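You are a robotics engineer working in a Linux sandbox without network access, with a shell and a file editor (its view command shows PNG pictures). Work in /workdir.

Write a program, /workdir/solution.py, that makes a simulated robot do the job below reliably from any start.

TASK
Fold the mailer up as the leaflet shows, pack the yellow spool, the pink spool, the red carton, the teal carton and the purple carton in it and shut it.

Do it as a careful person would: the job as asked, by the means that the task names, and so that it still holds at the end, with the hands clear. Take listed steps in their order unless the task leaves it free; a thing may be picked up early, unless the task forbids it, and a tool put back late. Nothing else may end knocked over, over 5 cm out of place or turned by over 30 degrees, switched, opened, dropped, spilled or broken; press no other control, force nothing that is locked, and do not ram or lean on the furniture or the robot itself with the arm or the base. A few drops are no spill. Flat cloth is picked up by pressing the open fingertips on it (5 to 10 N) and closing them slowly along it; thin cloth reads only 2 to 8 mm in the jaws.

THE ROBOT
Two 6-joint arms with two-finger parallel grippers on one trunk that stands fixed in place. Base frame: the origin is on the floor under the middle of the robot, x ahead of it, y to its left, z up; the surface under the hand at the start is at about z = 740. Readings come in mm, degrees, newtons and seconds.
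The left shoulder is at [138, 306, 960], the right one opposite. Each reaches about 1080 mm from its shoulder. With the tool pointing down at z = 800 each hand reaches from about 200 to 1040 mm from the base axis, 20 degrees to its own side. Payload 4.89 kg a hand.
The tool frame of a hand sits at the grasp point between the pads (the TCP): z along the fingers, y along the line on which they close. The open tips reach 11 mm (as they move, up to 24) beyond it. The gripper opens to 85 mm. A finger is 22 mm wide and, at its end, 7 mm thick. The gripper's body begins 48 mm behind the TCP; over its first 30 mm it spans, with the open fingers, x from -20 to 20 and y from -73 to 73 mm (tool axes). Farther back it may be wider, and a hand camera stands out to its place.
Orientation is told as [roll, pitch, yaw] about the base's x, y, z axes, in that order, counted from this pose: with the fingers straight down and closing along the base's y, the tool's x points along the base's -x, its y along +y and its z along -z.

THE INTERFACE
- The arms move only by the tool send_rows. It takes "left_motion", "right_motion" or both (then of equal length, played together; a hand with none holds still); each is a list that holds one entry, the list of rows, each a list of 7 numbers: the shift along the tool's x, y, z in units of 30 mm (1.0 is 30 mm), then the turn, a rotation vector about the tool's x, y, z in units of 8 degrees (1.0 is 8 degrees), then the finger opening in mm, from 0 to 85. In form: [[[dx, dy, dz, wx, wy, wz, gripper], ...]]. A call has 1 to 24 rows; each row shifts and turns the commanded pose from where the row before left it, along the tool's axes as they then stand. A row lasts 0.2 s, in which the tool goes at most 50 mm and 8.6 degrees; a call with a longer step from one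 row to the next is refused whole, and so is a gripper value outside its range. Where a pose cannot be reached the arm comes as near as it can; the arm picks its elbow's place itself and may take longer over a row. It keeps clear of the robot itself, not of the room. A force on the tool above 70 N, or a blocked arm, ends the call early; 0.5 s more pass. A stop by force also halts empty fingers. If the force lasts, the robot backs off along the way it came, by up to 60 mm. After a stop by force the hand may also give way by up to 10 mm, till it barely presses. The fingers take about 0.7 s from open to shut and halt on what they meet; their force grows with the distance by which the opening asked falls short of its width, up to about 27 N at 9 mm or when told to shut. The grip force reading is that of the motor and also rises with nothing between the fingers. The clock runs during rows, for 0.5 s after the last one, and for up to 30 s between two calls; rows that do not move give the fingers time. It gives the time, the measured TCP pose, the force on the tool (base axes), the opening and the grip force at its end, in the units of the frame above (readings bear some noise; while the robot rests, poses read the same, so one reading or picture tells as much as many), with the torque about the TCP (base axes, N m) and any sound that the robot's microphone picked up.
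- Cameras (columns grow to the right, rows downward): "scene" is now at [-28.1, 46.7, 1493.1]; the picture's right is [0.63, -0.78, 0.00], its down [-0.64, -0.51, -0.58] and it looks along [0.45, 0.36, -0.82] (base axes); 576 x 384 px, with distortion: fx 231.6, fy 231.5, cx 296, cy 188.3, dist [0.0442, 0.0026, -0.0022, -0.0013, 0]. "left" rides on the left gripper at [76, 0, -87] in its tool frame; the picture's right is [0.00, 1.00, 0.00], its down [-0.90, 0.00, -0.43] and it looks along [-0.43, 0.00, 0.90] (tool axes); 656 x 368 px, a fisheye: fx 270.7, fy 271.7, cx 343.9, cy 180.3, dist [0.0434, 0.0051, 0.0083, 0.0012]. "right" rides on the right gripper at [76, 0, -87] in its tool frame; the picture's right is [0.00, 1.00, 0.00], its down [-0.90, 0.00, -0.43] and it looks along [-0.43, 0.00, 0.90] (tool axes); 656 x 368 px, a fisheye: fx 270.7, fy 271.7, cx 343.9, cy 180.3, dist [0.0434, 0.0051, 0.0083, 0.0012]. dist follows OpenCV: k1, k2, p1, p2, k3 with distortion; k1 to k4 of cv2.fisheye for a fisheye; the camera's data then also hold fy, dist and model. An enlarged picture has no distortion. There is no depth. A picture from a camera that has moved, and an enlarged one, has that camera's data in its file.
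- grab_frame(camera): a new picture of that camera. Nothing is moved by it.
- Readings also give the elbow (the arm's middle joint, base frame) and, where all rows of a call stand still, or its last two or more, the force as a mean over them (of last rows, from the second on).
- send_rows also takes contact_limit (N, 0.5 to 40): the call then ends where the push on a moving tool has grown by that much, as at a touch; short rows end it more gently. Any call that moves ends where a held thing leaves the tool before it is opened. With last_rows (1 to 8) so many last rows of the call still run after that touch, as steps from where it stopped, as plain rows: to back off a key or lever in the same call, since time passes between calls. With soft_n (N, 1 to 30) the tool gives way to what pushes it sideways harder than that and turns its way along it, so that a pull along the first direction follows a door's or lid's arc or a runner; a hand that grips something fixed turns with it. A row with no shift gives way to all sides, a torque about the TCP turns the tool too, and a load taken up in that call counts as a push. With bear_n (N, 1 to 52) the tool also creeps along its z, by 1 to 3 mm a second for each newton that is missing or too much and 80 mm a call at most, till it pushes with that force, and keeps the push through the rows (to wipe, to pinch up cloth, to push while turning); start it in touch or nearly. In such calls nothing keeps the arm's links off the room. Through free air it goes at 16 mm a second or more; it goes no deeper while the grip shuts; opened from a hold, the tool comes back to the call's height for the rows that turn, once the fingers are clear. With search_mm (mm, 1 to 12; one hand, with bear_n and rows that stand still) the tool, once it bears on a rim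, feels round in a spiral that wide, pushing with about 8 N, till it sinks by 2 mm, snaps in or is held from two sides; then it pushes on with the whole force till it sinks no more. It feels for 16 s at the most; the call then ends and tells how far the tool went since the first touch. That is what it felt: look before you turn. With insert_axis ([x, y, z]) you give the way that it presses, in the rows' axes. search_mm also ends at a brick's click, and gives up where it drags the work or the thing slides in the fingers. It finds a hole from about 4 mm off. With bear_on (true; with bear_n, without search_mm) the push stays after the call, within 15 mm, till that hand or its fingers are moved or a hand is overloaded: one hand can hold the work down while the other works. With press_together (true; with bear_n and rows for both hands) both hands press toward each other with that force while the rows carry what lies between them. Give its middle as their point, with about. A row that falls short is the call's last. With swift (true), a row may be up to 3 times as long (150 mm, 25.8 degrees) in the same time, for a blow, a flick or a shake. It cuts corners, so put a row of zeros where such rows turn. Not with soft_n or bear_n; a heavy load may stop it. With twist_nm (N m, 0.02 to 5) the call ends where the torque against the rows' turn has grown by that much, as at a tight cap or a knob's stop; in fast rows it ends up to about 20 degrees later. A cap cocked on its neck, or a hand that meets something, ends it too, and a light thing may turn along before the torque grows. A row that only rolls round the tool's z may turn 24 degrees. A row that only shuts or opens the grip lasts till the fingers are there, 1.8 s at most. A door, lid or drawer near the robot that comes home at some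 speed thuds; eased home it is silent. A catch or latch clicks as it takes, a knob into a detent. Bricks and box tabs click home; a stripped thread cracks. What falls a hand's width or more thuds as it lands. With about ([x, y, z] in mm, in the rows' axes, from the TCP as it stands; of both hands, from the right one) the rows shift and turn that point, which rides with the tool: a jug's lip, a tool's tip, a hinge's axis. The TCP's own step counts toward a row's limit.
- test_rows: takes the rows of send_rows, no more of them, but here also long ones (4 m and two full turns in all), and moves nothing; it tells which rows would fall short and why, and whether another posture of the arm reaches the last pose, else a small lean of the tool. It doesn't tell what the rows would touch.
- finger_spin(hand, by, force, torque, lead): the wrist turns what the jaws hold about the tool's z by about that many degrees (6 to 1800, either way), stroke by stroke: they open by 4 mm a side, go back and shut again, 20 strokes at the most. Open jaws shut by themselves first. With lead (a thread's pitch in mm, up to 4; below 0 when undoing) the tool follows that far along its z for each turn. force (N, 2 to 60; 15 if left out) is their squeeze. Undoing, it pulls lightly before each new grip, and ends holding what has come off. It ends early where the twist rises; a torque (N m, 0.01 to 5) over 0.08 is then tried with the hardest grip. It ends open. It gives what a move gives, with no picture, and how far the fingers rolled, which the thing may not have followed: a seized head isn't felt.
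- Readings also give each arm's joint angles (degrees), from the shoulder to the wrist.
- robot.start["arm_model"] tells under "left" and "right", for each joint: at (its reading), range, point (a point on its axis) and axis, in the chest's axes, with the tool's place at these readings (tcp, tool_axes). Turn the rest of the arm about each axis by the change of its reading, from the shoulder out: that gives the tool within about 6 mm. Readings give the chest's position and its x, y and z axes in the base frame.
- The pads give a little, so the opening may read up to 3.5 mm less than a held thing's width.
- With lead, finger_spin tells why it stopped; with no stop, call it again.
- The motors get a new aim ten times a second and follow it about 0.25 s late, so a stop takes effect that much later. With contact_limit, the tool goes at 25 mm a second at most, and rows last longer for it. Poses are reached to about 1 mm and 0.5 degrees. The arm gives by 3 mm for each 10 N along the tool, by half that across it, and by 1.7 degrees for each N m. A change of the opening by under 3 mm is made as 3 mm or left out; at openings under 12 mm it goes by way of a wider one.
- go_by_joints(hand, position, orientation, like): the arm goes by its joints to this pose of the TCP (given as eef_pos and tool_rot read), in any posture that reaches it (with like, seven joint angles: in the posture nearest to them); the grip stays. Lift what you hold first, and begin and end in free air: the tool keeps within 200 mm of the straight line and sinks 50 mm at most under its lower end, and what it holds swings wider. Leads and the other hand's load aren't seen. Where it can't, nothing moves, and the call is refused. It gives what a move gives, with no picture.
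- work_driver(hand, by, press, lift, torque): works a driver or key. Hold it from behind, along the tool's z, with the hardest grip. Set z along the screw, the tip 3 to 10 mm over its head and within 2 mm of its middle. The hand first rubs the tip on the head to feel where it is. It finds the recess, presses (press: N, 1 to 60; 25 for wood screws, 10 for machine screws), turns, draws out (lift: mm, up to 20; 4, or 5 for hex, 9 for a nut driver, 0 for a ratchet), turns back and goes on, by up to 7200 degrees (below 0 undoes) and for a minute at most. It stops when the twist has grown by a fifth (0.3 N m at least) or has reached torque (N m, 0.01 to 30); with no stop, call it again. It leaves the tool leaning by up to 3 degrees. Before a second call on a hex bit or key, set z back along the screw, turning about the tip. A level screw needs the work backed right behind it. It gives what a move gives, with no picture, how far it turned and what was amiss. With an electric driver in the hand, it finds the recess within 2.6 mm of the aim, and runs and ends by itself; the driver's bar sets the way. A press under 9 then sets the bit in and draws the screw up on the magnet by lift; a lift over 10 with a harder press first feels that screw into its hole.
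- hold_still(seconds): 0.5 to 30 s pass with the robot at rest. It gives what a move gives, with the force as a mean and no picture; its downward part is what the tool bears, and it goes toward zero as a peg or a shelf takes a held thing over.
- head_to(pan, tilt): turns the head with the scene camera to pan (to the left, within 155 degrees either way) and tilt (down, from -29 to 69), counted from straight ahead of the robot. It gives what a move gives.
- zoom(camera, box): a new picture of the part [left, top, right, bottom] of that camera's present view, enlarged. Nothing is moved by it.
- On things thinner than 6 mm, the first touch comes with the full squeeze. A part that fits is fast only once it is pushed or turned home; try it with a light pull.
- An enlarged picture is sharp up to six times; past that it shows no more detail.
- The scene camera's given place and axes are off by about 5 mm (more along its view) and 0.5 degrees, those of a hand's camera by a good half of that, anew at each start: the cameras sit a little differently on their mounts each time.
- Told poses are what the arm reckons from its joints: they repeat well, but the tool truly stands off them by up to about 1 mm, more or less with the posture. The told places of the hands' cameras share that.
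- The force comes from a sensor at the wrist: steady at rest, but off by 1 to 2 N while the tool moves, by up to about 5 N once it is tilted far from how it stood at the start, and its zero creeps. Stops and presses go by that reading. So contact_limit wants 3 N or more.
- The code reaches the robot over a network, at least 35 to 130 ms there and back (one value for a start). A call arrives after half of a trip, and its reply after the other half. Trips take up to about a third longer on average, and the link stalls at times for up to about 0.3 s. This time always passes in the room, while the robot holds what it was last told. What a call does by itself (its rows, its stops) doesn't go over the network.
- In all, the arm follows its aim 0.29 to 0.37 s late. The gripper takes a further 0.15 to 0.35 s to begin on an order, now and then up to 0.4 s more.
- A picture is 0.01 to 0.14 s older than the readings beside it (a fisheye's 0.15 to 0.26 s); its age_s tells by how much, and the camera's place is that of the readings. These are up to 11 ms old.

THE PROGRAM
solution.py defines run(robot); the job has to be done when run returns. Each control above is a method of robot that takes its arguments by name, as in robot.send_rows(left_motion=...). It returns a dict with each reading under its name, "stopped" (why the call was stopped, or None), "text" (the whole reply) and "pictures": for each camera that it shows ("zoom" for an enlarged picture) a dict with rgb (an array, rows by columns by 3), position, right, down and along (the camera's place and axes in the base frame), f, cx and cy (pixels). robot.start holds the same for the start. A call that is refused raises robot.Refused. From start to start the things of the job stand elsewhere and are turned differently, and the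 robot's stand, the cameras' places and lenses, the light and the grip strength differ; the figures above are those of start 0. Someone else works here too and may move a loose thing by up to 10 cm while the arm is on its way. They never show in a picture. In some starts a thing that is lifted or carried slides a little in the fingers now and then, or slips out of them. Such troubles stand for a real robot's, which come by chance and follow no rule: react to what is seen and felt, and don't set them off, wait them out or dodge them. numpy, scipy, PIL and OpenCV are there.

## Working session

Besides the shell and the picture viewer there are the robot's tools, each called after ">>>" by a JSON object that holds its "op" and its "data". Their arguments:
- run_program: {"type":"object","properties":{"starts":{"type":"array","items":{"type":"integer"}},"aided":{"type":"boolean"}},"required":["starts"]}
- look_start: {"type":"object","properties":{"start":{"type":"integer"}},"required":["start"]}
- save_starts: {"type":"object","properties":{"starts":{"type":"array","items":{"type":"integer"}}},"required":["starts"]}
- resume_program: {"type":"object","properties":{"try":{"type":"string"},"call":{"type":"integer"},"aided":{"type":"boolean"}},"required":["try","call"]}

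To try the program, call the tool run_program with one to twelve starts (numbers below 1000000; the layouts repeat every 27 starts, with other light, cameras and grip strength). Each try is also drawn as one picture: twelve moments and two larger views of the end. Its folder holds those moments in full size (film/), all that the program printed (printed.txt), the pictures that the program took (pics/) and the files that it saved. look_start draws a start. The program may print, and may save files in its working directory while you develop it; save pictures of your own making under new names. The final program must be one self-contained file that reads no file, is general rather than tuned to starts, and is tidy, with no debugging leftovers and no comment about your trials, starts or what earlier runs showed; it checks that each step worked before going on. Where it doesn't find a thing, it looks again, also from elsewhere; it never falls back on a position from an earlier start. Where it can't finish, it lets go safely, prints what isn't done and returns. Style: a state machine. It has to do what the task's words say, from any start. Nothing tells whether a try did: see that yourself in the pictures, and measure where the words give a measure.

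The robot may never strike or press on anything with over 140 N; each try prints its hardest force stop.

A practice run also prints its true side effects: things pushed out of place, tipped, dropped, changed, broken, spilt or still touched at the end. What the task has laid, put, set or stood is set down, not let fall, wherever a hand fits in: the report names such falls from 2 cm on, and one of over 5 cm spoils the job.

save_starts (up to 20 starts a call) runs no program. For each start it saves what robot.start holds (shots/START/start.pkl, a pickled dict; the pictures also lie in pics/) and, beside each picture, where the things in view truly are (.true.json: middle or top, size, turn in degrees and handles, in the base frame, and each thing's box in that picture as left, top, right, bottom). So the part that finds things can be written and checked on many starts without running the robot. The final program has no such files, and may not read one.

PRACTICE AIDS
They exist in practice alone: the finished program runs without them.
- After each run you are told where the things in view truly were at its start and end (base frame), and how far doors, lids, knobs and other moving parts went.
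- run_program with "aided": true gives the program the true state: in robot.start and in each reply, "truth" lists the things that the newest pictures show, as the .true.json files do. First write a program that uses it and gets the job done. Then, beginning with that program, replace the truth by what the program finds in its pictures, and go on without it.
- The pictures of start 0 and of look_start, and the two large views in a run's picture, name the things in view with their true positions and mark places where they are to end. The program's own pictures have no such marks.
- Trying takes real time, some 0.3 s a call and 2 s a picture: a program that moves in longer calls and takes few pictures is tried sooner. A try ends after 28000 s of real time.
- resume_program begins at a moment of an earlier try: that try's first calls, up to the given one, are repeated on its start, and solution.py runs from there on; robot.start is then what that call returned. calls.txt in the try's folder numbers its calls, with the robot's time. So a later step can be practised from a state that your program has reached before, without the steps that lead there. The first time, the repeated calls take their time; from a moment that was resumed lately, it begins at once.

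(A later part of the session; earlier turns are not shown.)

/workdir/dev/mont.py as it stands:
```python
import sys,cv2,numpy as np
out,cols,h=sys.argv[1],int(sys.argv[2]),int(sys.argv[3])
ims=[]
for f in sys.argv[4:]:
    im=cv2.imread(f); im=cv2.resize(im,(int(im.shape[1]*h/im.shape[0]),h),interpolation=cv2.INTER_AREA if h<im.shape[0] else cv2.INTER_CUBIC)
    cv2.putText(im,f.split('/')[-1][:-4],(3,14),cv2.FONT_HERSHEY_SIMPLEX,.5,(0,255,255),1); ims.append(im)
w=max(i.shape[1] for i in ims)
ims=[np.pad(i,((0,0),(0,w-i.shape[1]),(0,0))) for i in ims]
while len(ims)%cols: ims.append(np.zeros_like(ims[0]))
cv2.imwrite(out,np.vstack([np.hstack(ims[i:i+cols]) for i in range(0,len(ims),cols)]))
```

>>> {"op": "run_program", "data": {"starts": [14], "aided": true}}

```text
start 14: the program ran to its end; ended at 104 s after 46 calls; force stops 0; side effects: none; picture: runs/016_start14/film.png
truly, at the start (base frame, mm): mailer middle [426.0, 31.0, 741.0], turned -87.0 degrees; yellow spool middle [546.0, 274.0, 748.0], turned 2.0 degrees; mailer inside top [428.0, 31.0, 743.0], turned -87.0 degrees; pink spool middle [309.0, 229.0, 748.0], turned -6.0 degrees; red carton middle [454.0, -235.0, 748.0], turned -16.0 degrees; teal carton middle [366.0, -307.0, 748.0], turned 8.0 degrees; purple carton middle [548.0, -317.0, 748.0], turned 27.0 degrees; leaflet middle [776.0, 353.0, 873.0], turned -92.0 degrees; mailer left lid wing middle [609.0, 155.0, 741.0], turned to 0.0 degrees (shut 90.0, open 0.0); mailer left back ear middle [515.0, 161.0, 741.0], turned to 0.0 degrees (shut 90.0, open 0.0); mailer left side middle [420.0, 156.0, 741.0], turned to 0.0 degrees (shut 90.0, open 0.0); mailer lid middle [612.0, 40.0, 741.0], turned to -0.0 degrees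 (shut 90.0, open 0.0); mailer back wall middle [522.0, 35.0, 741.0], turned to -0.0 degrees (shut 90.0, open 0.0); mailer lid flap middle [698.0, 44.0, 741.0], turned to 0.0 degrees (shut 90.0, open 0.0); red bead pot middle [515.0, 510.0, 753.0], turned -90.0 degrees; mailer left front ear middle [322.0, 151.0, 741.0], turned to -0.0 degrees (shut 90.0, open 0.0)
truly, at the end (base frame, mm): mailer middle [427.0, 31.0, 742.0], turned -87.0 degrees; yellow spool middle [546.0, 274.0, 748.0], turned 2.0 degrees; mailer inside top [429.0, 31.0, 743.0], turned -87.0 degrees; pink spool middle [309.0, 229.0, 748.0], turned -6.0 degrees; red carton middle [454.0, -235.0, 748.0], turned -16.0 degrees; teal carton middle [366.0, -307.0, 748.0], turned 8.0 degrees; purple carton middle [548.0, -317.0, 748.0], turned 27.0 degrees; mailer left side middle [422.0, 140.0, 765.0], turned to 72.6 degrees (shut 90.0, open 0.0); mailer left front ear middle [349.0, 109.0, 773.0], turned to 78.0 degrees (shut 90.0, open 0.0); mailer left back ear middle [496.0, 118.0, 772.0], turned to 79.9 degrees (shut 90.0, open 0.0); mailer right side middle [432.0, -78.0, 765.0], turned to 72.7 degrees (shut 90.0, open 0.0); mailer right back ear middle [504.0, -49.0, 772.0], turned to 78.9 degrees (shut 90.0, open 0.0); mailer right front ear middle [357.0, -54.0, 773.0], turned to 78.1 degrees (shut 90.0, open 0.0); mailer front wall middle [331.0, 26.0, 742.0], turned to 0.0 degrees (shut 90.0, open 0.0); mailer back wall middle [522.0, 36.0, 742.0], turned to -0.0 degrees (shut 90.0, open 0.0); mailer wall top middle [304.0, 25.0, 742.0], turned to -0.0 degrees (shut 90.0, open 0.0)
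truly, parts that move: mailer left lid wing turns from 90 (shut) to 0 (open) degrees: 0 at the start, 0 to 0 on the way, 0 at the end; mailer left back ear turns from 90 (shut) to 0 (open) degrees: 0 at the start, -3.9 to 138.9 on the way, 79.9 at the end; mailer left side turns from 90 (shut) to 0 (open) degrees: 0 at the start, 0 to 136.4 on the way, 72.6 at the end; mailer lid turns from 90 (shut) to 0 (open) degrees: -0 at the start, -0 to -0 on the way, -0 at the end; mailer back wall turns from 90 (shut) to 0 (open) degrees: -0 at the start, -0 to -0 on the way, -0 at the end; mailer lid flap turns from 90 (shut) to 0 (open) degrees: 0 at the start, 0 to 0 on the way, 0 at the end; mailer left front ear turns from 90 (shut) to 0 (open) degrees: -0 at the start, -4 to 137.2 on the way, 78 at the end; mailer right side turns from 90 (shut) to 0 (open) degrees: 0 at the start, 0 to 136.2 on the way, 72.7 at the end
4.] got[-64.4   0.3   3. ] F[-0.9 -3.6 18.7] w0.0 
load -3.7 9.2 lifted 13.0s r cmd[143.   -0.   25.4] got[146.2  -0.4  26. ] F[11.6  0.1  2.3] w0.0 
   >>  mailer [0. 0. 1.] yaw 0.0 tilt 0 bw=0 fw=0 lbe=0 lfe=-0 ls=0 rbe=0 rfe=0 rs=33 wt=-0
folded 17.7s r cmd[81.3 -0.  25.3] got[82.3 -0.5 26.3] F[5.7 0.5 1.4] w0.0 
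   >>  mailer [-1.   0.1  1. ] yaw 0.0 tilt 0 bw=0 fw=0 lbe=0 lfe=-0 ls=0 rbe=-2 rfe=-2 rs=136 wt=-0
   >>  mailer [0. 0. 2.] yaw 0.0 tilt 0 bw=-0 fw=0 lbe=0 lfe=0 ls=0 rbe=-1 rfe=-1 rs=78 wt=-0
hold 30.4s r cmd[55.  0. -4.] got[54.4  0.5  2.9] F[ 1.9 -3.5 17.7] w0.0 
load -3.7 10.3 lifted 37.7s l cmd[-143.1   -0.    25.4] got[-146.     0.2   26. ] F[-12.4  -1.9   2.1] w0.0 
   >>  mailer [0.1 1.  1. ] yaw 0.0 tilt 0 bw=0 fw=0 lbe=0 lfe=0 ls=33 rbe=-1 rfe=-1 rs=78 wt=-0
folded 42.4s l cmd[-81.3   0.   25.3] got[-82.3  -0.3  26. ] F[-6.5  0.2  2. ] w0.0 
   >>  mailer [0.1 1.  1. ] yaw 0.0 tilt 0 bw=0 fw=0 lbe=-3 lfe=-3 ls=136 rbe=-1 rfe=-1 rs=78 wt=-0
   >>  mailer [0.1 1.  1. ] yaw 0.0 tilt 0 bw=0 fw=0 lbe=-1 lfe=-1 ls=78 rbe=-1 rfe=-1 rs=78 wt=-0
ear-1,-1 54.6s l cmd[-66.6 -45.6  20. ] got[-66.  -44.9  20.5] F[ 0.2 -0.8 -0.2] w0.0 
   >>  mailer [0.1 1.  1. ] yaw 0.0 tilt 0 bw=0 fw=0 iw=-0 lfe=137 ls=78 rbe=-1 rfe=-1 rs=78 wt=-0
   >> released mailer [0.1 1.  1. ] yaw 0.0 tilt 0 bw=0 fw=0 iw=-0 lfe=78 ls=73 rbe=-1 rfe=-1 rs=78 wt=-0
ear-1,1 66.5s l cmd[-66.6  45.6  20. ] got[-66.3  45.7  21.1] F[0.  0.3 0.2] w0.0 
   >>  mailer [0.1 1.  1. ] yaw 0.0 tilt 0 bw=0 fw=0 lbe=139 lfe=78 ls=77 rbe=-1 rfe=-1 rs=78 wt=-0
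   >> released mailer [0.1 1.  1. ] yaw 0.0 tilt 0 bw=0 fw=0 lbe=80 lfe=78 ls=73 rbe=-1 rfe=-1 rs=78 wt=-0
   >>  mailer [0.1 1.  1. ] yaw 0.0 tilt 0 bw=0 fw=0 lbe=80 lfe=78 ls=73 rbe=-1 rfe=-1 rs=78 wt=-0
hold 77.8s l cmd[-55.  -0.  -4.] got[-54.3  -0.    3.1] F[-1.8 -3.6 18.7] w0.0 
ear1,-1 82.1s r cmd[ 66.6 -45.6  20. ] got[ 65.8 -46.6  20.4] F[-0.3 -0.5  0.2] w0.0 
   >>  mailer [0. 0. 1.] yaw 0.0 tilt 0 bw=0 fw=0 iw=-0 lbe=80 lfe=78 ls=73 rfe=137 rs=78 wt=-0
   >> released mailer [0. 0. 1.] yaw 0.0 tilt 0 bw=0 fw=0 iw=-0 lbe=80 lfe=78 ls=73 rfe=78 rs=72 wt=-0
ear1,1 94.0s r cmd[66.6 45.6 20. ] got[65.1 44.9 20.7] F[-0.3  0.8  0.7] w0.0 
   >>  mailer [0. 0. 1.] yaw 0.0 tilt 0 bw=0 fw=0 lbe=80 lfe=78 ls=73 rbe=137 rfe=78 rs=78 wt=-0
   >> released mailer [0. 0. 1.] yaw 0.0 tilt 0 bw=0 fw=0 lbe=80 lfe=78 ls=73 rbe=79 rfe=78 rs=73 wt=-0
   >>  mailer [0. 0. 2.] yaw 0.0 tilt 0 bw=-0 fw=0 lbe=80 lfe=78 ls=73 rbe=79 rfe=78 rs=73 wt=-0
```

```bash
cd /workdir; dev/pr; python3 dev/mont.py dev/m.png 2 384 $(ls $(ls -d runs/* | tail -1)/pics/*zoom.png | tail -4)
```

```text
03:54:34
```

View /workdir/dev/m.png

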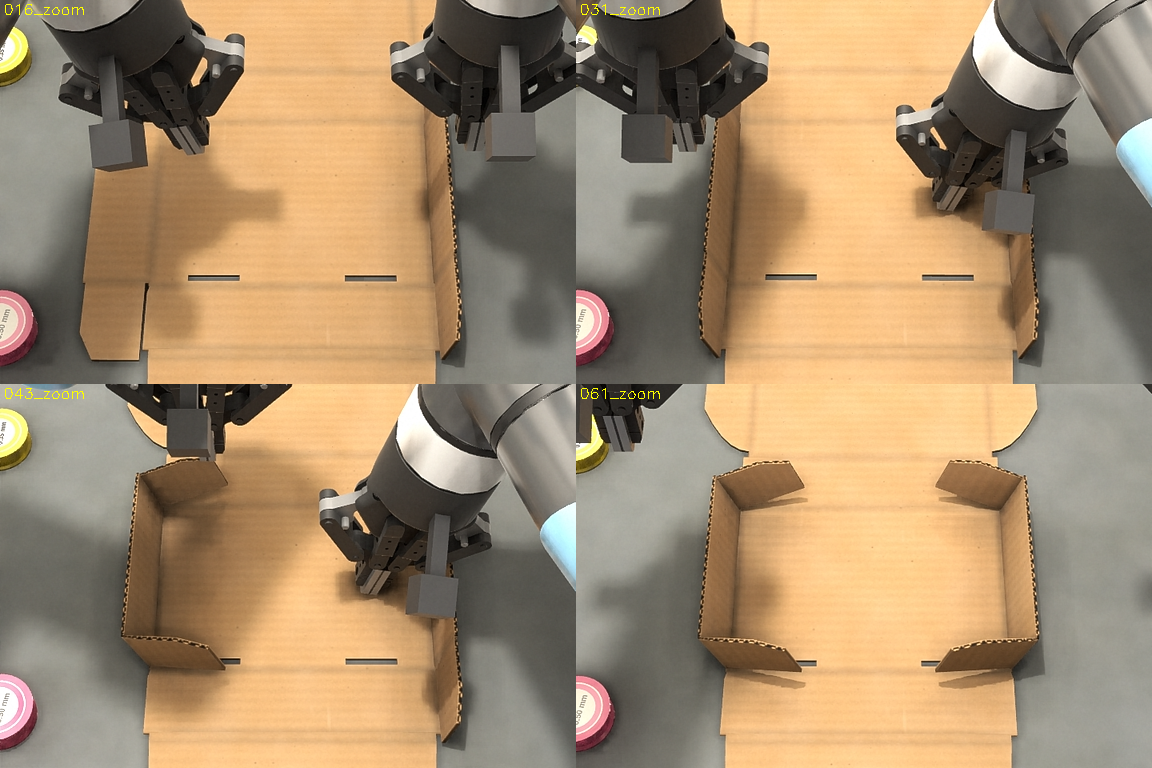

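```bash
cd /workdir; ls; ls dev runs; cat dev/lib1.py
```

```text
dev
pics
runs
shots
solution.py
start0
dev:
cam.py
e1.py
e2.py
e3.py
e4.py
e5.py
e6.py
e7.py
lib0.py
lib1.py
m.png
m2.png
mk
mont.py
ov.py
ov_left_0.png
ov_left_1.png
ov_left_2.png
ov_right_0.png
ov_right_1.png
ov_right_2.png
ov_scene_0.png
ov_scene_1.png
ov_scene_2.png
pr
prim.py

runs:
003_start14
004_start14
005_start14
006_start14
007_start14
008_start14
009_start14
010_start14
011_start14
012_start14
013_start14
014_start14
015_start14
016_start14
import numpy as np, cv2, math, pickle, json
from scipy.spatial.transform import Rotation as Rot
np.set_printoptions(suppress=True,linewidth=200,precision=1)
R0=np.diag([-1.,1,-1])
def rpy(r=0,p=0,y=0): return Rot.from_euler('xyz',[r,p,y],degrees=True).as_matrix()@R0
def to_rpy(R): return Rot.from_matrix(R@R0).as_euler('xyz',degrees=True)
def rz(a): return Rot.from_euler('z',a,degrees=True).as_matrix()
def tool(cam,lean=0,toward=0):
    "camera side points to azimuth cam; the body leans by lean toward azimuth toward"
    t=np.radians(toward)
    return Rot.from_rotvec(np.radians(lean)*np.array([-np.sin(t),np.cos(t),0])).as_matrix()@rpy(0,0,cam-180)
TIP=np.array([0,0,23.8])
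H=('left','right')
class Bot:
    "poses are in the blank's frame, z=0 on the table"
    def __init__(s,robot,o=None,yaw=None):
        s.r=robot; s.last=robot.start; s.T={}; s.note(robot.start)
        s.p={h:np.array(robot.start[h+'_eef_pos'],float) for h in H}
        s.R={h:rpy(*robot.start[h+'_tool_rot']) for h in H}
        s.g={h:float(np.clip(robot.start[h+'_gripper_width'],0,85)) for h in H}
        if o is None: o,yaw=s.T['mailer']['centre'],s.T['mailer']['yaw']
        s.frame(o,yaw)
    def frame(s,o,yaw): s.o=np.array([o[0],o[1],740.]); s.M=rz(yaw); s.yaw=yaw
    def reframe(s): s.frame(s.T['mailer']['centre'],s.T['mailer']['yaw'])
    def note(s,L):
        s.last=L; s.fresh=[t['name'] for t in L.get('truth',[])]
        for t in L.get('truth',[]): s.T[t['name']]=t
    def sync(s,h):
        s.p[h]=np.array(s.last[h+'_eef_pos'],float); s.R[h]=rpy(*s.last[h+'_tool_rot'])
    def ori(s,h): return s.M.T@s.R[h]
    def at(s,h,pt=TIP): return s.M.T@(s.p[h]+s.R[h]@pt-s.o)
    def meas(s,h,pt=TIP): return s.M.T@(np.array(s.last[h+'_eef_pos'])+rpy(*s.last[h+'_tool_rot'])@pt-s.o)
    def F(s,h): return s.M.T@np.array(s.last[h+'_ft_force'])
    def rows(s,h,way,pt,step,rstep):
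        p,R,g=s.p[h],s.R[h],s.g[h]; rows=[]
        for w in way:
            w=list(w)+[None]*(3-len(w))
            R1=R if w[1] is None else s.M@w[1]; q0=p+R@pt
            q1=q0 if w[0] is None else s.o+s.M@np.array(w[0],float); g=g if w[2] is None else w[2]
            rv=Rot.from_matrix(R.T@R1).as_rotvec()
            n=max(1,math.ceil(np.linalg.norm(q1-q0)/step-1e-6),math.ceil(np.degrees(np.linalg.norm(rv))/rstep-1e-6))
            for i in range(1,n+1):
                Rn=R@Rot.from_rotvec(rv/n).as_matrix(); pn=q0+(q1-q0)*i/n-Rn@pt
                rows.append([float(x) for x in(*(R.T@(pn-p)/30),*(np.degrees(rv)/n/8),g)]); p,R=pn,Rn
        return rows,p,R,g
    def move(s,left=None,right=None,pt=TIP,step=40,rstep=8,hold=0,quiet=False,tag='',**kw):
        plan={h:s.rows(h,w,np.array(pt[h] if isinstance(pt,dict) else pt,float),step,rstep) for h,w in(('left',left),('right',right)) if w}
        n=max(len(v[0]) for v in plan.values())+hold
        for v in plan.values(): v[0].extend([[0,0,0,0,0,0,v[3]]]*(n-len(v[0])))
        for i in range(0,n,24):
            s.note(s.r.send_rows(**{h+'_motion':[v[0][i:i+24]] for h,v in plan.items()},**kw))
            if s.last['stopped']: break
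        for h,v in plan.items():
            s.p[h],s.R[h],s.g[h]=v[1:]
            q=np.array(pt[h] if isinstance(pt,dict) else pt,float)
            if not quiet: print(f"{tag} {s.last['time_s']}s {h[0]} cmd{s.at(h,q)} got{s.meas(h,q)} F{s.F(h)} w{s.last[h+'_gripper_width']}",s.extra())
            if s.last['stopped'] or 'bear_n' in kw or 'soft_n' in kw: s.sync(h)
        return s.last
    def extra(s):
        return " | ".join(l[:60] for l in s.last['text'].split('\n') if not l.startswith(('time_s','left_','right_','chest','head pan','left joints','right joints')))
    def go(s,h,p=None,R=None,g=None,**kw): return s.move(**{h:[(p,R,g)]},**kw)
    def path(s,h,way,**kw): return s.move(**{h:way},**kw)
    def look(s,cam='scene',box=None):
        L=s.r.zoom(camera=cam,box=box) if box else s.r.grab_frame(camera=cam)
        keep=s.last; s.note(L); s.last=keep; return L
    def see(s,w=130,p=(0,0,20)):
        c=s.last.get('pictures',{}).get('scene') or getattr(s,'sc',None) or s.look()['pictures']['scene']; s.sc=c
        q=s.o+s.M@np.array(p,float)-c['position']; u=c['cx']+c['f']*(q@c['right'])/(q@c['along']); v=c['cy']+c['f']*(q@c['down'])/(q@c['along'])
        return s.look('scene',[int(u-w/2),int(v-w/3),int(u+w/2),int(v+w/3)])
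    def state(s,tag=''):
        m=s.T['mailer']; ab=lambda n:''.join(w[0] for w in n.split()[1:]) if n!='mailer lid' else 'lid'
        print('   >>',tag,'mailer',s.M.T@(np.array(m['centre'])-s.o),'yaw',round(m['yaw']-s.yaw,1),'tilt',m['tilt'],' '.join(f"{ab(n)}={s.T[n]['now']:.0f}" for n in sorted(s.fresh) if 'now' in s.T[n] and n.startswith('mailer')))
```

```bash
cd /workdir; cat dev/prim.py; cat dev/e7.py; cat dev/mk dev/pr dev/cam.py; cat runs/016_start14/calls.txt | tail -50
```

```text
def V(*a): return np.array(a,float)
Z=V(0,0,1)
def az(u): return math.degrees(math.atan2(u[1],u[0]))
def dirv(a): return V(math.cos(math.radians(a)),math.sin(math.radians(a)),0)
sin=lambda a:math.sin(math.radians(a)); cos=lambda a:math.cos(math.radians(a)); tan=lambda a:math.tan(math.radians(a))
def tipz(g): return float(np.interp(g,[0,15,40,60,85],[23.8,23.6,22,18.6,11]))
BH,BO=[0,7,10,38,45,90],[6.5,6.5,12,12,30,60]
def touch(L,a,z):
    "distance from the hinge of the shut fingers' middle when their back touches a flap at angle a"
    cx,cz=L*cos(a)+1.5*sin(a),1.5+L*sin(a)-1.5*cos(a)
    x=[cx+np.interp(cz-z,BH,BO)]
    x+=[(z+h-1.5)/tan(a)+1.5/sin(a)+o for h,o in zip(BH,BO) if z+h<cz]
    return max(x)
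def wait(b,t): b.note(b.r.hold_still(seconds=t))
def lift(b,h,hinge,u,L,R,force=10,a1=38,z0=-2.):
    P=lambda r,a:hinge+u*(6.5+r*cos(a))+Z*(z0+r*sin(a))
    b.path(h,[(P(L+8,0)+Z*70,R,0),(P(L+6,0)+Z*10,),(P(L+4,0)+Z*3,),(P(L+4,0),)],hold=1,quiet=True,step=30)
    r=L-force/3.5
    while r>L-12:
        b.go(h,P(r,0),hold=1,quiet=True,step=3); f=b.F(h)@u
        if f>force*.85: break
        r-=max(.8,min(2.5,(force-f)/2.7))
    b.path(h,[(P(r,a),) for a in np.linspace(0,a1,9)[1:]],hold=1,tag=f'load {r-L:.1f} {f:.1f} lifted'); b.state()
def fold(b,h,hinge,u,L,top,t=4,rest=14):
    def C(a,dx=0):
        z=max(1,L*sin(a)-14) if a<90 else max(6,(L-13)*sin(a)+1.5-1.5*cos(a))
        return hinge+u*(touch(L,a,z)+dx)+Z*z
    p=b.at(h)
    b.path(h,[(p+u*7,),(hinge+u*(L+15)+Z*12,),(hinge+u*(L+15)+Z,)]+[(C(a,-.7),) for a in np.linspace(rest,top,int((top-rest)/8))],step=12,hold=1,tag='folded'); b.state()
    wait(b,t)
    b.path(h,[(C(a)+Z*8,) for a in (top-20,top-40,top-60)]+[(C(top-60)+Z*50,)],step=15,quiet=True)
def hold(b,h,p,R,depth=7,z=70):
    b.path(h,[(V(*p,z),R,0),(V(*p,8),)],quiet=True); b.go(h,V(*p,3-depth),step=4,hold=1,tag='hold')
def up(b,h,z=80):
    p=b.meas(h); b.path(h,[(V(p[0],p[1],12+max(p[2],0)),),(V(p[0],p[1],z),)],quiet=True)
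def ear(b,h,sx,sy,top=145,t=3,r=40,z=20):
    e=V(104*sx,68.2*sy,z)
    def P(a):
        d=V(-sx*sin(a),sy*cos(a),0); n=V(sx*cos(a),sy*sin(a),0); R=b.ori(h)
        return e+d*r+n*(1.5+11*abs(n@R[:,0])+12*abs(n@R[:,1]))
    b.path(h,[(P(-25)+Z*55,),(P(-25),)]+[(P(a),) for a in np.linspace(-10,top,13)],step=25,hold=1,tag=f'ear{sx},{sy}'); b.state()
    wait(b,t); b.path(h,[(P(top-15)+Z*10,),(P(top-35)+Z*30,),(P(top-35)+Z*55,)],quiet=True,step=20); b.state('released')
def run(robot):
    b=Bot(robot); b.see()
    b.move(left=[((-65,0,120),tool(-90,15,180),0)],right=[((160,0,120),tool(-90),0)],quiet=True)
    hold(b,'left',(-65,0),tool(-90,15,180))
    hg,u=V(101.5,0,0),V(1,0,0)
    lift(b,'right',hg,u,48.2,tool(-90)); fold(b,'right',hg,u,48.2,140); up(b,'left'); b.see(); b.state(); b.reframe()
    b.move(left=[((-160,0,80),tool(-90),0)],right=[((55,0,80),tool(-90,15,0),0)],quiet=True)
    hold(b,'right',(55,0),tool(-90,15,0))
    lift(b,'left',-hg,-u,48.2,tool(-90)); fold(b,'left',-hg,-u,48.2,140); b.see(); b.state()
    ear(b,'left',-1,-1); ear(b,'left',-1,1); b.see(); b.state()
    up(b,'right'); b.reframe()
    b.move(left=[((-55,0,80),tool(-90,15,180),0)],right=[((130,-100,80),tool(-90),0)],quiet=True)
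    hold(b,'left',(-55,0),tool(-90,15,180))
    ear(b,'right',1,-1); ear(b,'right',1,1); up(b,'left')
    b.move(left=[((-150,0,180),tool(-90),0)],right=[((200,0,180),tool(-90),0)],quiet=True); b.see(); b.state()
#!/bin/bash
cd /workdir; cat dev/lib1.py "$@" > solution.py; date +%T
#!/bin/bash
# print the head of the last run's output that the tool reply leaves out
cd /workdir; f=$(ls -d runs/* | tail -1)/printed.txt; n=$(wc -c < $f); [ $n -gt 3000 ] && head -c $((n-2900)) $f; echo; date +%T
import numpy as np, cv2, json
def load(f):
    c=json.load(open(f[:-4]+'.json')); c['rgb']=cv2.imread(f)[:,:,::-1].copy()
    for k in('position','right','down','along'): c[k]=np.array(c[k],float)
    return c
def project(c,P):
    P=np.asarray(P,float); Q=(P-c['position'])@np.array([c['right'],c['down'],c['along']]).T
    x,y,z=Q[...,0],Q[...,1],Q[...,2]; m=c.get('model'); fy=c.get('fy',c['f'])
    if m=='fisheye':
        r=np.hypot(x,y)+1e-9; t=np.arctan2(r,z); k=c['dist']; t2=t*t
        d=t*(1+t2*(k[0]+t2*(k[1]+t2*(k[2]+t2*k[3])))); u,v=x/r*d,y/r*d
    else:
        z=np.maximum(z,1e-3); u,v=x/z,y/z
        if m=='radial':
            k=c['dist']; r2=u*u+v*v; s=1+r2*(k[0]+r2*(k[1]+r2*k[4]))
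            u,v=u*s+2*k[2]*u*v+k[3]*(r2+2*u*u),v*s+k[2]*(r2+2*v*v)+2*k[3]*u*v
    return np.stack([u*c['f']+c['cx'],v*fy+c['cy']],-1)
def ortho(c,o,ex,ey,xr,yr,s):
    X,Y=np.meshgrid(np.arange(xr[0],xr[1],1/s),np.arange(yr[0],yr[1],1/s))
    uv=project(c,np.array(o)+X[...,None]*ex+Y[...,None]*ey).astype(np.float32)
    return cv2.remap(c['rgb'],uv[...,0],uv[...,1],cv2.INTER_CUBIC)
def grid(im,xr,yr,s,st=10):
    im=im.copy()
    for x in range(int(np.ceil(xr[0]/st))*st,int(xr[1]),st):
        for y in range(int(np.ceil(yr[0]/st))*st,int(yr[1]),st):
            cv2.circle(im,(round((x-xr[0])*s),round((y-yr[0])*s)),1 if (x%50 or y%50) else 2,(0,0,255),-1)
        if x%(2*st)==0: cv2.putText(im,str(x),(round((x-xr[0])*s)-10,12),0,.4,(255,255,0),1)
    for y in range(int(np.ceil(yr[0]/st))*st,int(yr[1]),st):
        if y%(2*st)==0: cv2.putText(im,str(y),(0,round((y-yr[0])*s)+4),0,.4,(255,255,0),1)
    return im
1 0.1 s zoom
2 2.5 s send_rows
3 4.0 s send_rows
4 5.5 s send_rows
5 7.8 s send_rows
6 9.3 s send_rows
7 10.4 s send_rows
8 13.0 s send_rows
9 17.7 s send_rows
10 22.3 s hold_still
11 24.8 s send_rows
12 26.2 s send_rows
13 26.3 s zoom
14 27.6 s send_rows
15 28.9 s send_rows
16 30.4 s send_rows
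17 32.6 s send_rows
18 34.1 s send_rows
19 35.2 s send_rows
20 37.7 s send_rows
21 42.4 s send_rows
22 47.0 s hold_still
23 49.6 s send_rows
24 49.7 s zoom
25 54.6 s send_rows
26 58.2 s hold_still
27 60.0 s send_rows
28 65.5 s send_rows
29 66.5 s send_rows
30 70.1 s hold_still
31 71.8 s send_rows
32 71.9 s zoom
33 73.2 s send_rows
34 74.8 s send_rows
35 76.3 s send_rows
36 77.8 s send_rows
37 82.1 s send_rows
38 85.8 s hold_still
39 87.6 s send_rows
40 93.1 s send_rows
41 94.0 s send_rows
42 97.7 s hold_still
43 99.4 s send_rows
44 100.8 s send_rows
45 103.3 s send_rows
46 103.5 s zoom
```

```bash
cd /workdir; ls runs/016_start14/pics | tail; cat runs/016_start14/printed.txt | tail -30; ls shots/14/pics; cat shots/14/pics/*scene*.true.json | head -c 3000
```

```text
001_zoom.json
001_zoom.png
016_zoom.json
016_zoom.png
031_zoom.json
031_zoom.png
043_zoom.json
043_zoom.png
061_zoom.json
061_zoom.png
hold 5.5s l cmd[-65.   0.  -4.] got[-64.4   0.3   3. ] F[-0.9 -3.6 18.7] w0.0 
load -3.7 9.2 lifted 13.0s r cmd[143.   -0.   25.4] got[146.2  -0.4  26. ] F[11.6  0.1  2.3] w0.0 
   >>  mailer [0. 0. 1.] yaw 0.0 tilt 0 bw=0 fw=0 lbe=0 lfe=-0 ls=0 rbe=0 rfe=0 rs=33 wt=-0
folded 17.7s r cmd[81.3 -0.  25.3] got[82.3 -0.5 26.3] F[5.7 0.5 1.4] w0.0 
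   >>  mailer [-1.   0.1  1. ] yaw 0.0 tilt 0 bw=0 fw=0 lbe=0 lfe=-0 ls=0 rbe=-2 rfe=-2 rs=136 wt=-0
   >>  mailer [0. 0. 2.] yaw 0.0 tilt 0 bw=-0 fw=0 lbe=0 lfe=0 ls=0 rbe=-1 rfe=-1 rs=78 wt=-0
hold 30.4s r cmd[55.  0. -4.] got[54.4  0.5  2.9] F[ 1.9 -3.5 17.7] w0.0 
load -3.7 10.3 lifted 37.7s l cmd[-143.1   -0.    25.4] got[-146.     0.2   26. ] F[-12.4  -1.9   2.1] w0.0 
   >>  mailer [0.1 1.  1. ] yaw 0.0 tilt 0 bw=0 fw=0 lbe=0 lfe=0 ls=33 rbe=-1 rfe=-1 rs=78 wt=-0
folded 42.4s l cmd[-81.3   0.   25.3] got[-82.3  -0.3  26. ] F[-6.5  0.2  2. ] w0.0 
   >>  mailer [0.1 1.  1. ] yaw 0.0 tilt 0 bw=0 fw=0 lbe=-3 lfe=-3 ls=136 rbe=-1 rfe=-1 rs=78 wt=-0
   >>  mailer [0.1 1.  1. ] yaw 0.0 tilt 0 bw=0 fw=0 lbe=-1 lfe=-1 ls=78 rbe=-1 rfe=-1 rs=78 wt=-0
ear-1,-1 54.6s l cmd[-66.6 -45.6  20. ] got[-66.  -44.9  20.5] F[ 0.2 -0.8 -0.2] w0.0 
   >>  mailer [0.1 1.  1. ] yaw 0.0 tilt 0 bw=0 fw=0 iw=-0 lfe=137 ls=78 rbe=-1 rfe=-1 rs=78 wt=-0
   >> released mailer [0.1 1.  1. ] yaw 0.0 tilt 0 bw=0 fw=0 iw=-0 lfe=78 ls=73 rbe=-1 rfe=-1 rs=78 wt=-0
ear-1,1 66.5s l cmd[-66.6  45.6  20. ] got[-66.3  45.7  21.1] F[0.  0.3 0.2] w0.0 
   >>  mailer [0.1 1.  1. ] yaw 0.0 tilt 0 bw=0 fw=0 lbe=139 lfe=78 ls=77 rbe=-1 rfe=-1 rs=78 wt=-0
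   >> released mailer [0.1 1.  1. ] yaw 0.0 tilt 0 bw=0 fw=0 lbe=80 lfe=78 ls=73 rbe=-1 rfe=-1 rs=78 wt=-0
   >>  mailer [0.1 1.  1. ] yaw 0.0 tilt 0 bw=0 fw=0 lbe=80 lfe=78 ls=73 rbe=-1 rfe=-1 rs=78 wt=-0
hold 77.8s l cmd[-55.  -0.  -4.] got[-54.3  -0.    3.1] F[-1.8 -3.6 18.7] w0.0 
ear1,-1 82.1s r cmd[ 66.6 -45.6  20. ] got[ 65.8 -46.6  20.4] F[-0.3 -0.5  0.2] w0.0 
   >>  mailer [0. 0. 1.] yaw 0.0 tilt 0 bw=0 fw=0 iw=-0 lbe=80 lfe=78 ls=73 rfe=137 rs=78 wt=-0
   >> released mailer [0. 0. 1.] yaw 0.0 tilt 0 bw=0 fw=0 iw=-0 lbe=80 lfe=78 ls=73 rfe=78 rs=72 wt=-0
ear1,1 94.0s r cmd[66.6 45.6 20. ] got[65.1 44.9 20.7] F[-0.3  0.8  0.7] w0.0 
   >>  mailer [0. 0. 1.] yaw 0.0 tilt 0 bw=0 fw=0 lbe=80 lfe=78 ls=73 rbe=137 rfe=78 rs=78 wt=-0
   >> released mailer [0. 0. 1.] yaw 0.0 tilt 0 bw=0 fw=0 lbe=80 lfe=78 ls=73 rbe=79 rfe=78 rs=73 wt=-0
   >>  mailer [0. 0. 2.] yaw 0.0 tilt 0 bw=-0 fw=0 lbe=80 lfe=78 ls=73 rbe=79 rfe=78 rs=73 wt=-0
000_left.json
000_left.png
000_left.true.json
000_right.json
000_right.png
000_right.true.json
000_scene.json
000_scene.png
000_scene.true.json
{"time_s": 0.0, "things": [{"name": "mailer", "centre": [426.0, 31.0, 741.0], "size": [203.0, 143.0, 3.0], "yaw": -87.0, "tilt": 0, "foot_top_z": [740.0, 743.0], "box": [264, 174, 329, 212]}, {"name": "yellow spool", "centre": [546.0, 274.0, 748.0], "size": [50.0, 50.0, 17.0], "yaw": 2.0, "tilt": 0, "foot_top_z": [740.0, 757.0], "box": [222, 152, 238, 166]}, {"name": "mailer inside", "top": [428.0, 31.0, 743.0], "size": [176.0, 106.0], "yaw": -87.0}, {"name": "pink spool", "centre": [309.0, 229.0, 748.0], "size": [50.0, 50.0, 17.0], "yaw": -6.0, "tilt": 0, "foot_top_z": [740.0, 757.0], "box": [220, 213, 238, 230]}, {"name": "red carton", "centre": [454.0, -235.0, 748.0], "size": [52.0, 36.0, 17.0], "yaw":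 -16.0, "tilt": 0, "foot_top_z": [740.0, 757.0], "box": [370, 178, 385, 196]}, {"name": "teal carton", "centre": [366.0, -307.0, 748.0], "size": [52.0, 36.0, 17.0], "yaw": 8.0, "tilt": 0, "foot_top_z": [740.0, 757.0], "box": [395, 203, 413, 222]}, {"name": "purple carton", "centre": [548.0, -317.0, 748.0], "size": [75.0, 32.0, 17.0], "yaw": 27.0, "tilt": 0, "foot_top_z": [740.0, 757.0], "box": [388, 155, 410, 176]}, {"name": "leaflet", "centre": [776.0, 353.0, 873.0], "size": [420.0, 193.0, 265.0], "yaw": -92.0, "tilt": 0, "foot_top_z": [740.0, 1005.0], "box": [139, 34, 276, 135]}, {"name": "mailer left lid wing", "centre": [609.0, 155.0, 741.0], "handles": [[620.0, 169.0, 741.0]], "moves": "turns", "axis": [1.0, 0.05, 0.0], "pivot": [607.0, 137.0, 741.0], "now": 0.0, "shut_open": [90.0, 0.0], "box": [259, 136, 271, 162]}, {"name": "mailer left back ear", "centre": [515.0, 161.0, 741.0], "handles": [[536.0, 152.0, 741.0]], "moves": "turns", "axis": [0.05, -1.0, 0.0], "pivot": [488.0, 160.0, 741.0], "now": 0.0, "shut_open": [90.0, 0.0], "box": [254, 162, 267, 175]}, {"name": "mailer left side", "centre": [420.0, 156.0, 741.0], "moves": "turns", "axis": [1.0, 0.05, 0.0], "pivot": [421.0, 132.0, 741.0], "now": 0.0, "shut_open": [90.0, 0.0], "box": [249, 174, 267, 211]}, {"name": "mailer lid", "centre": [612.0, 40.0, 741.0], "moves": "turns", "axis": [0.05, -1.0, 0.0], "pivot": [545.0, 37.0, 741.0], "now": -0.0, "shut_open": [90.0, 0.0], "box": [269, 135, 324, 163]}, {"name": "mailer back wall", "centre": [522.0, 35.0, 741.0], "moves": "turns", "axis": [0.05, -1.0, 0.0], "pivot": [497.0, 34.0, 741.0], "now": -0.0, "shut_open": [90.0, 0.0], "box": [267, 162, 326, 175]}, {"name": "mailer lid flap", "centre": [698.0, 44.0, 741.0], "handles": [[710.0, 45.0, 741.0]], "moves": "turns",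 "axis": [0.05, -1.0, 0.0], "pivot": [678.0, 43.0, 741.0], "now": 0.0, "shut_open": [90.0, 0.0], "box": [272, 127, 321, 135]}, {"name": "red bead pot", "centre": [515.0, 510.0, 753.0], "size": [28.0, 28.0, 26.0], "yaw": -90.0, "tilt": 0, "foot_top_z": [740.0, 766.0], "box": [154, 157, 165, 168]}, {"name": "mailer left front ear", "centre": [322.0, 151.0, 741.0], "handles": [[300.0, 140.0, 741.0]], "moves": "turns", "axis": [-0.05, 1.0, 0.0], "pivot": [352.0, 153.0, 741.0], "n
```

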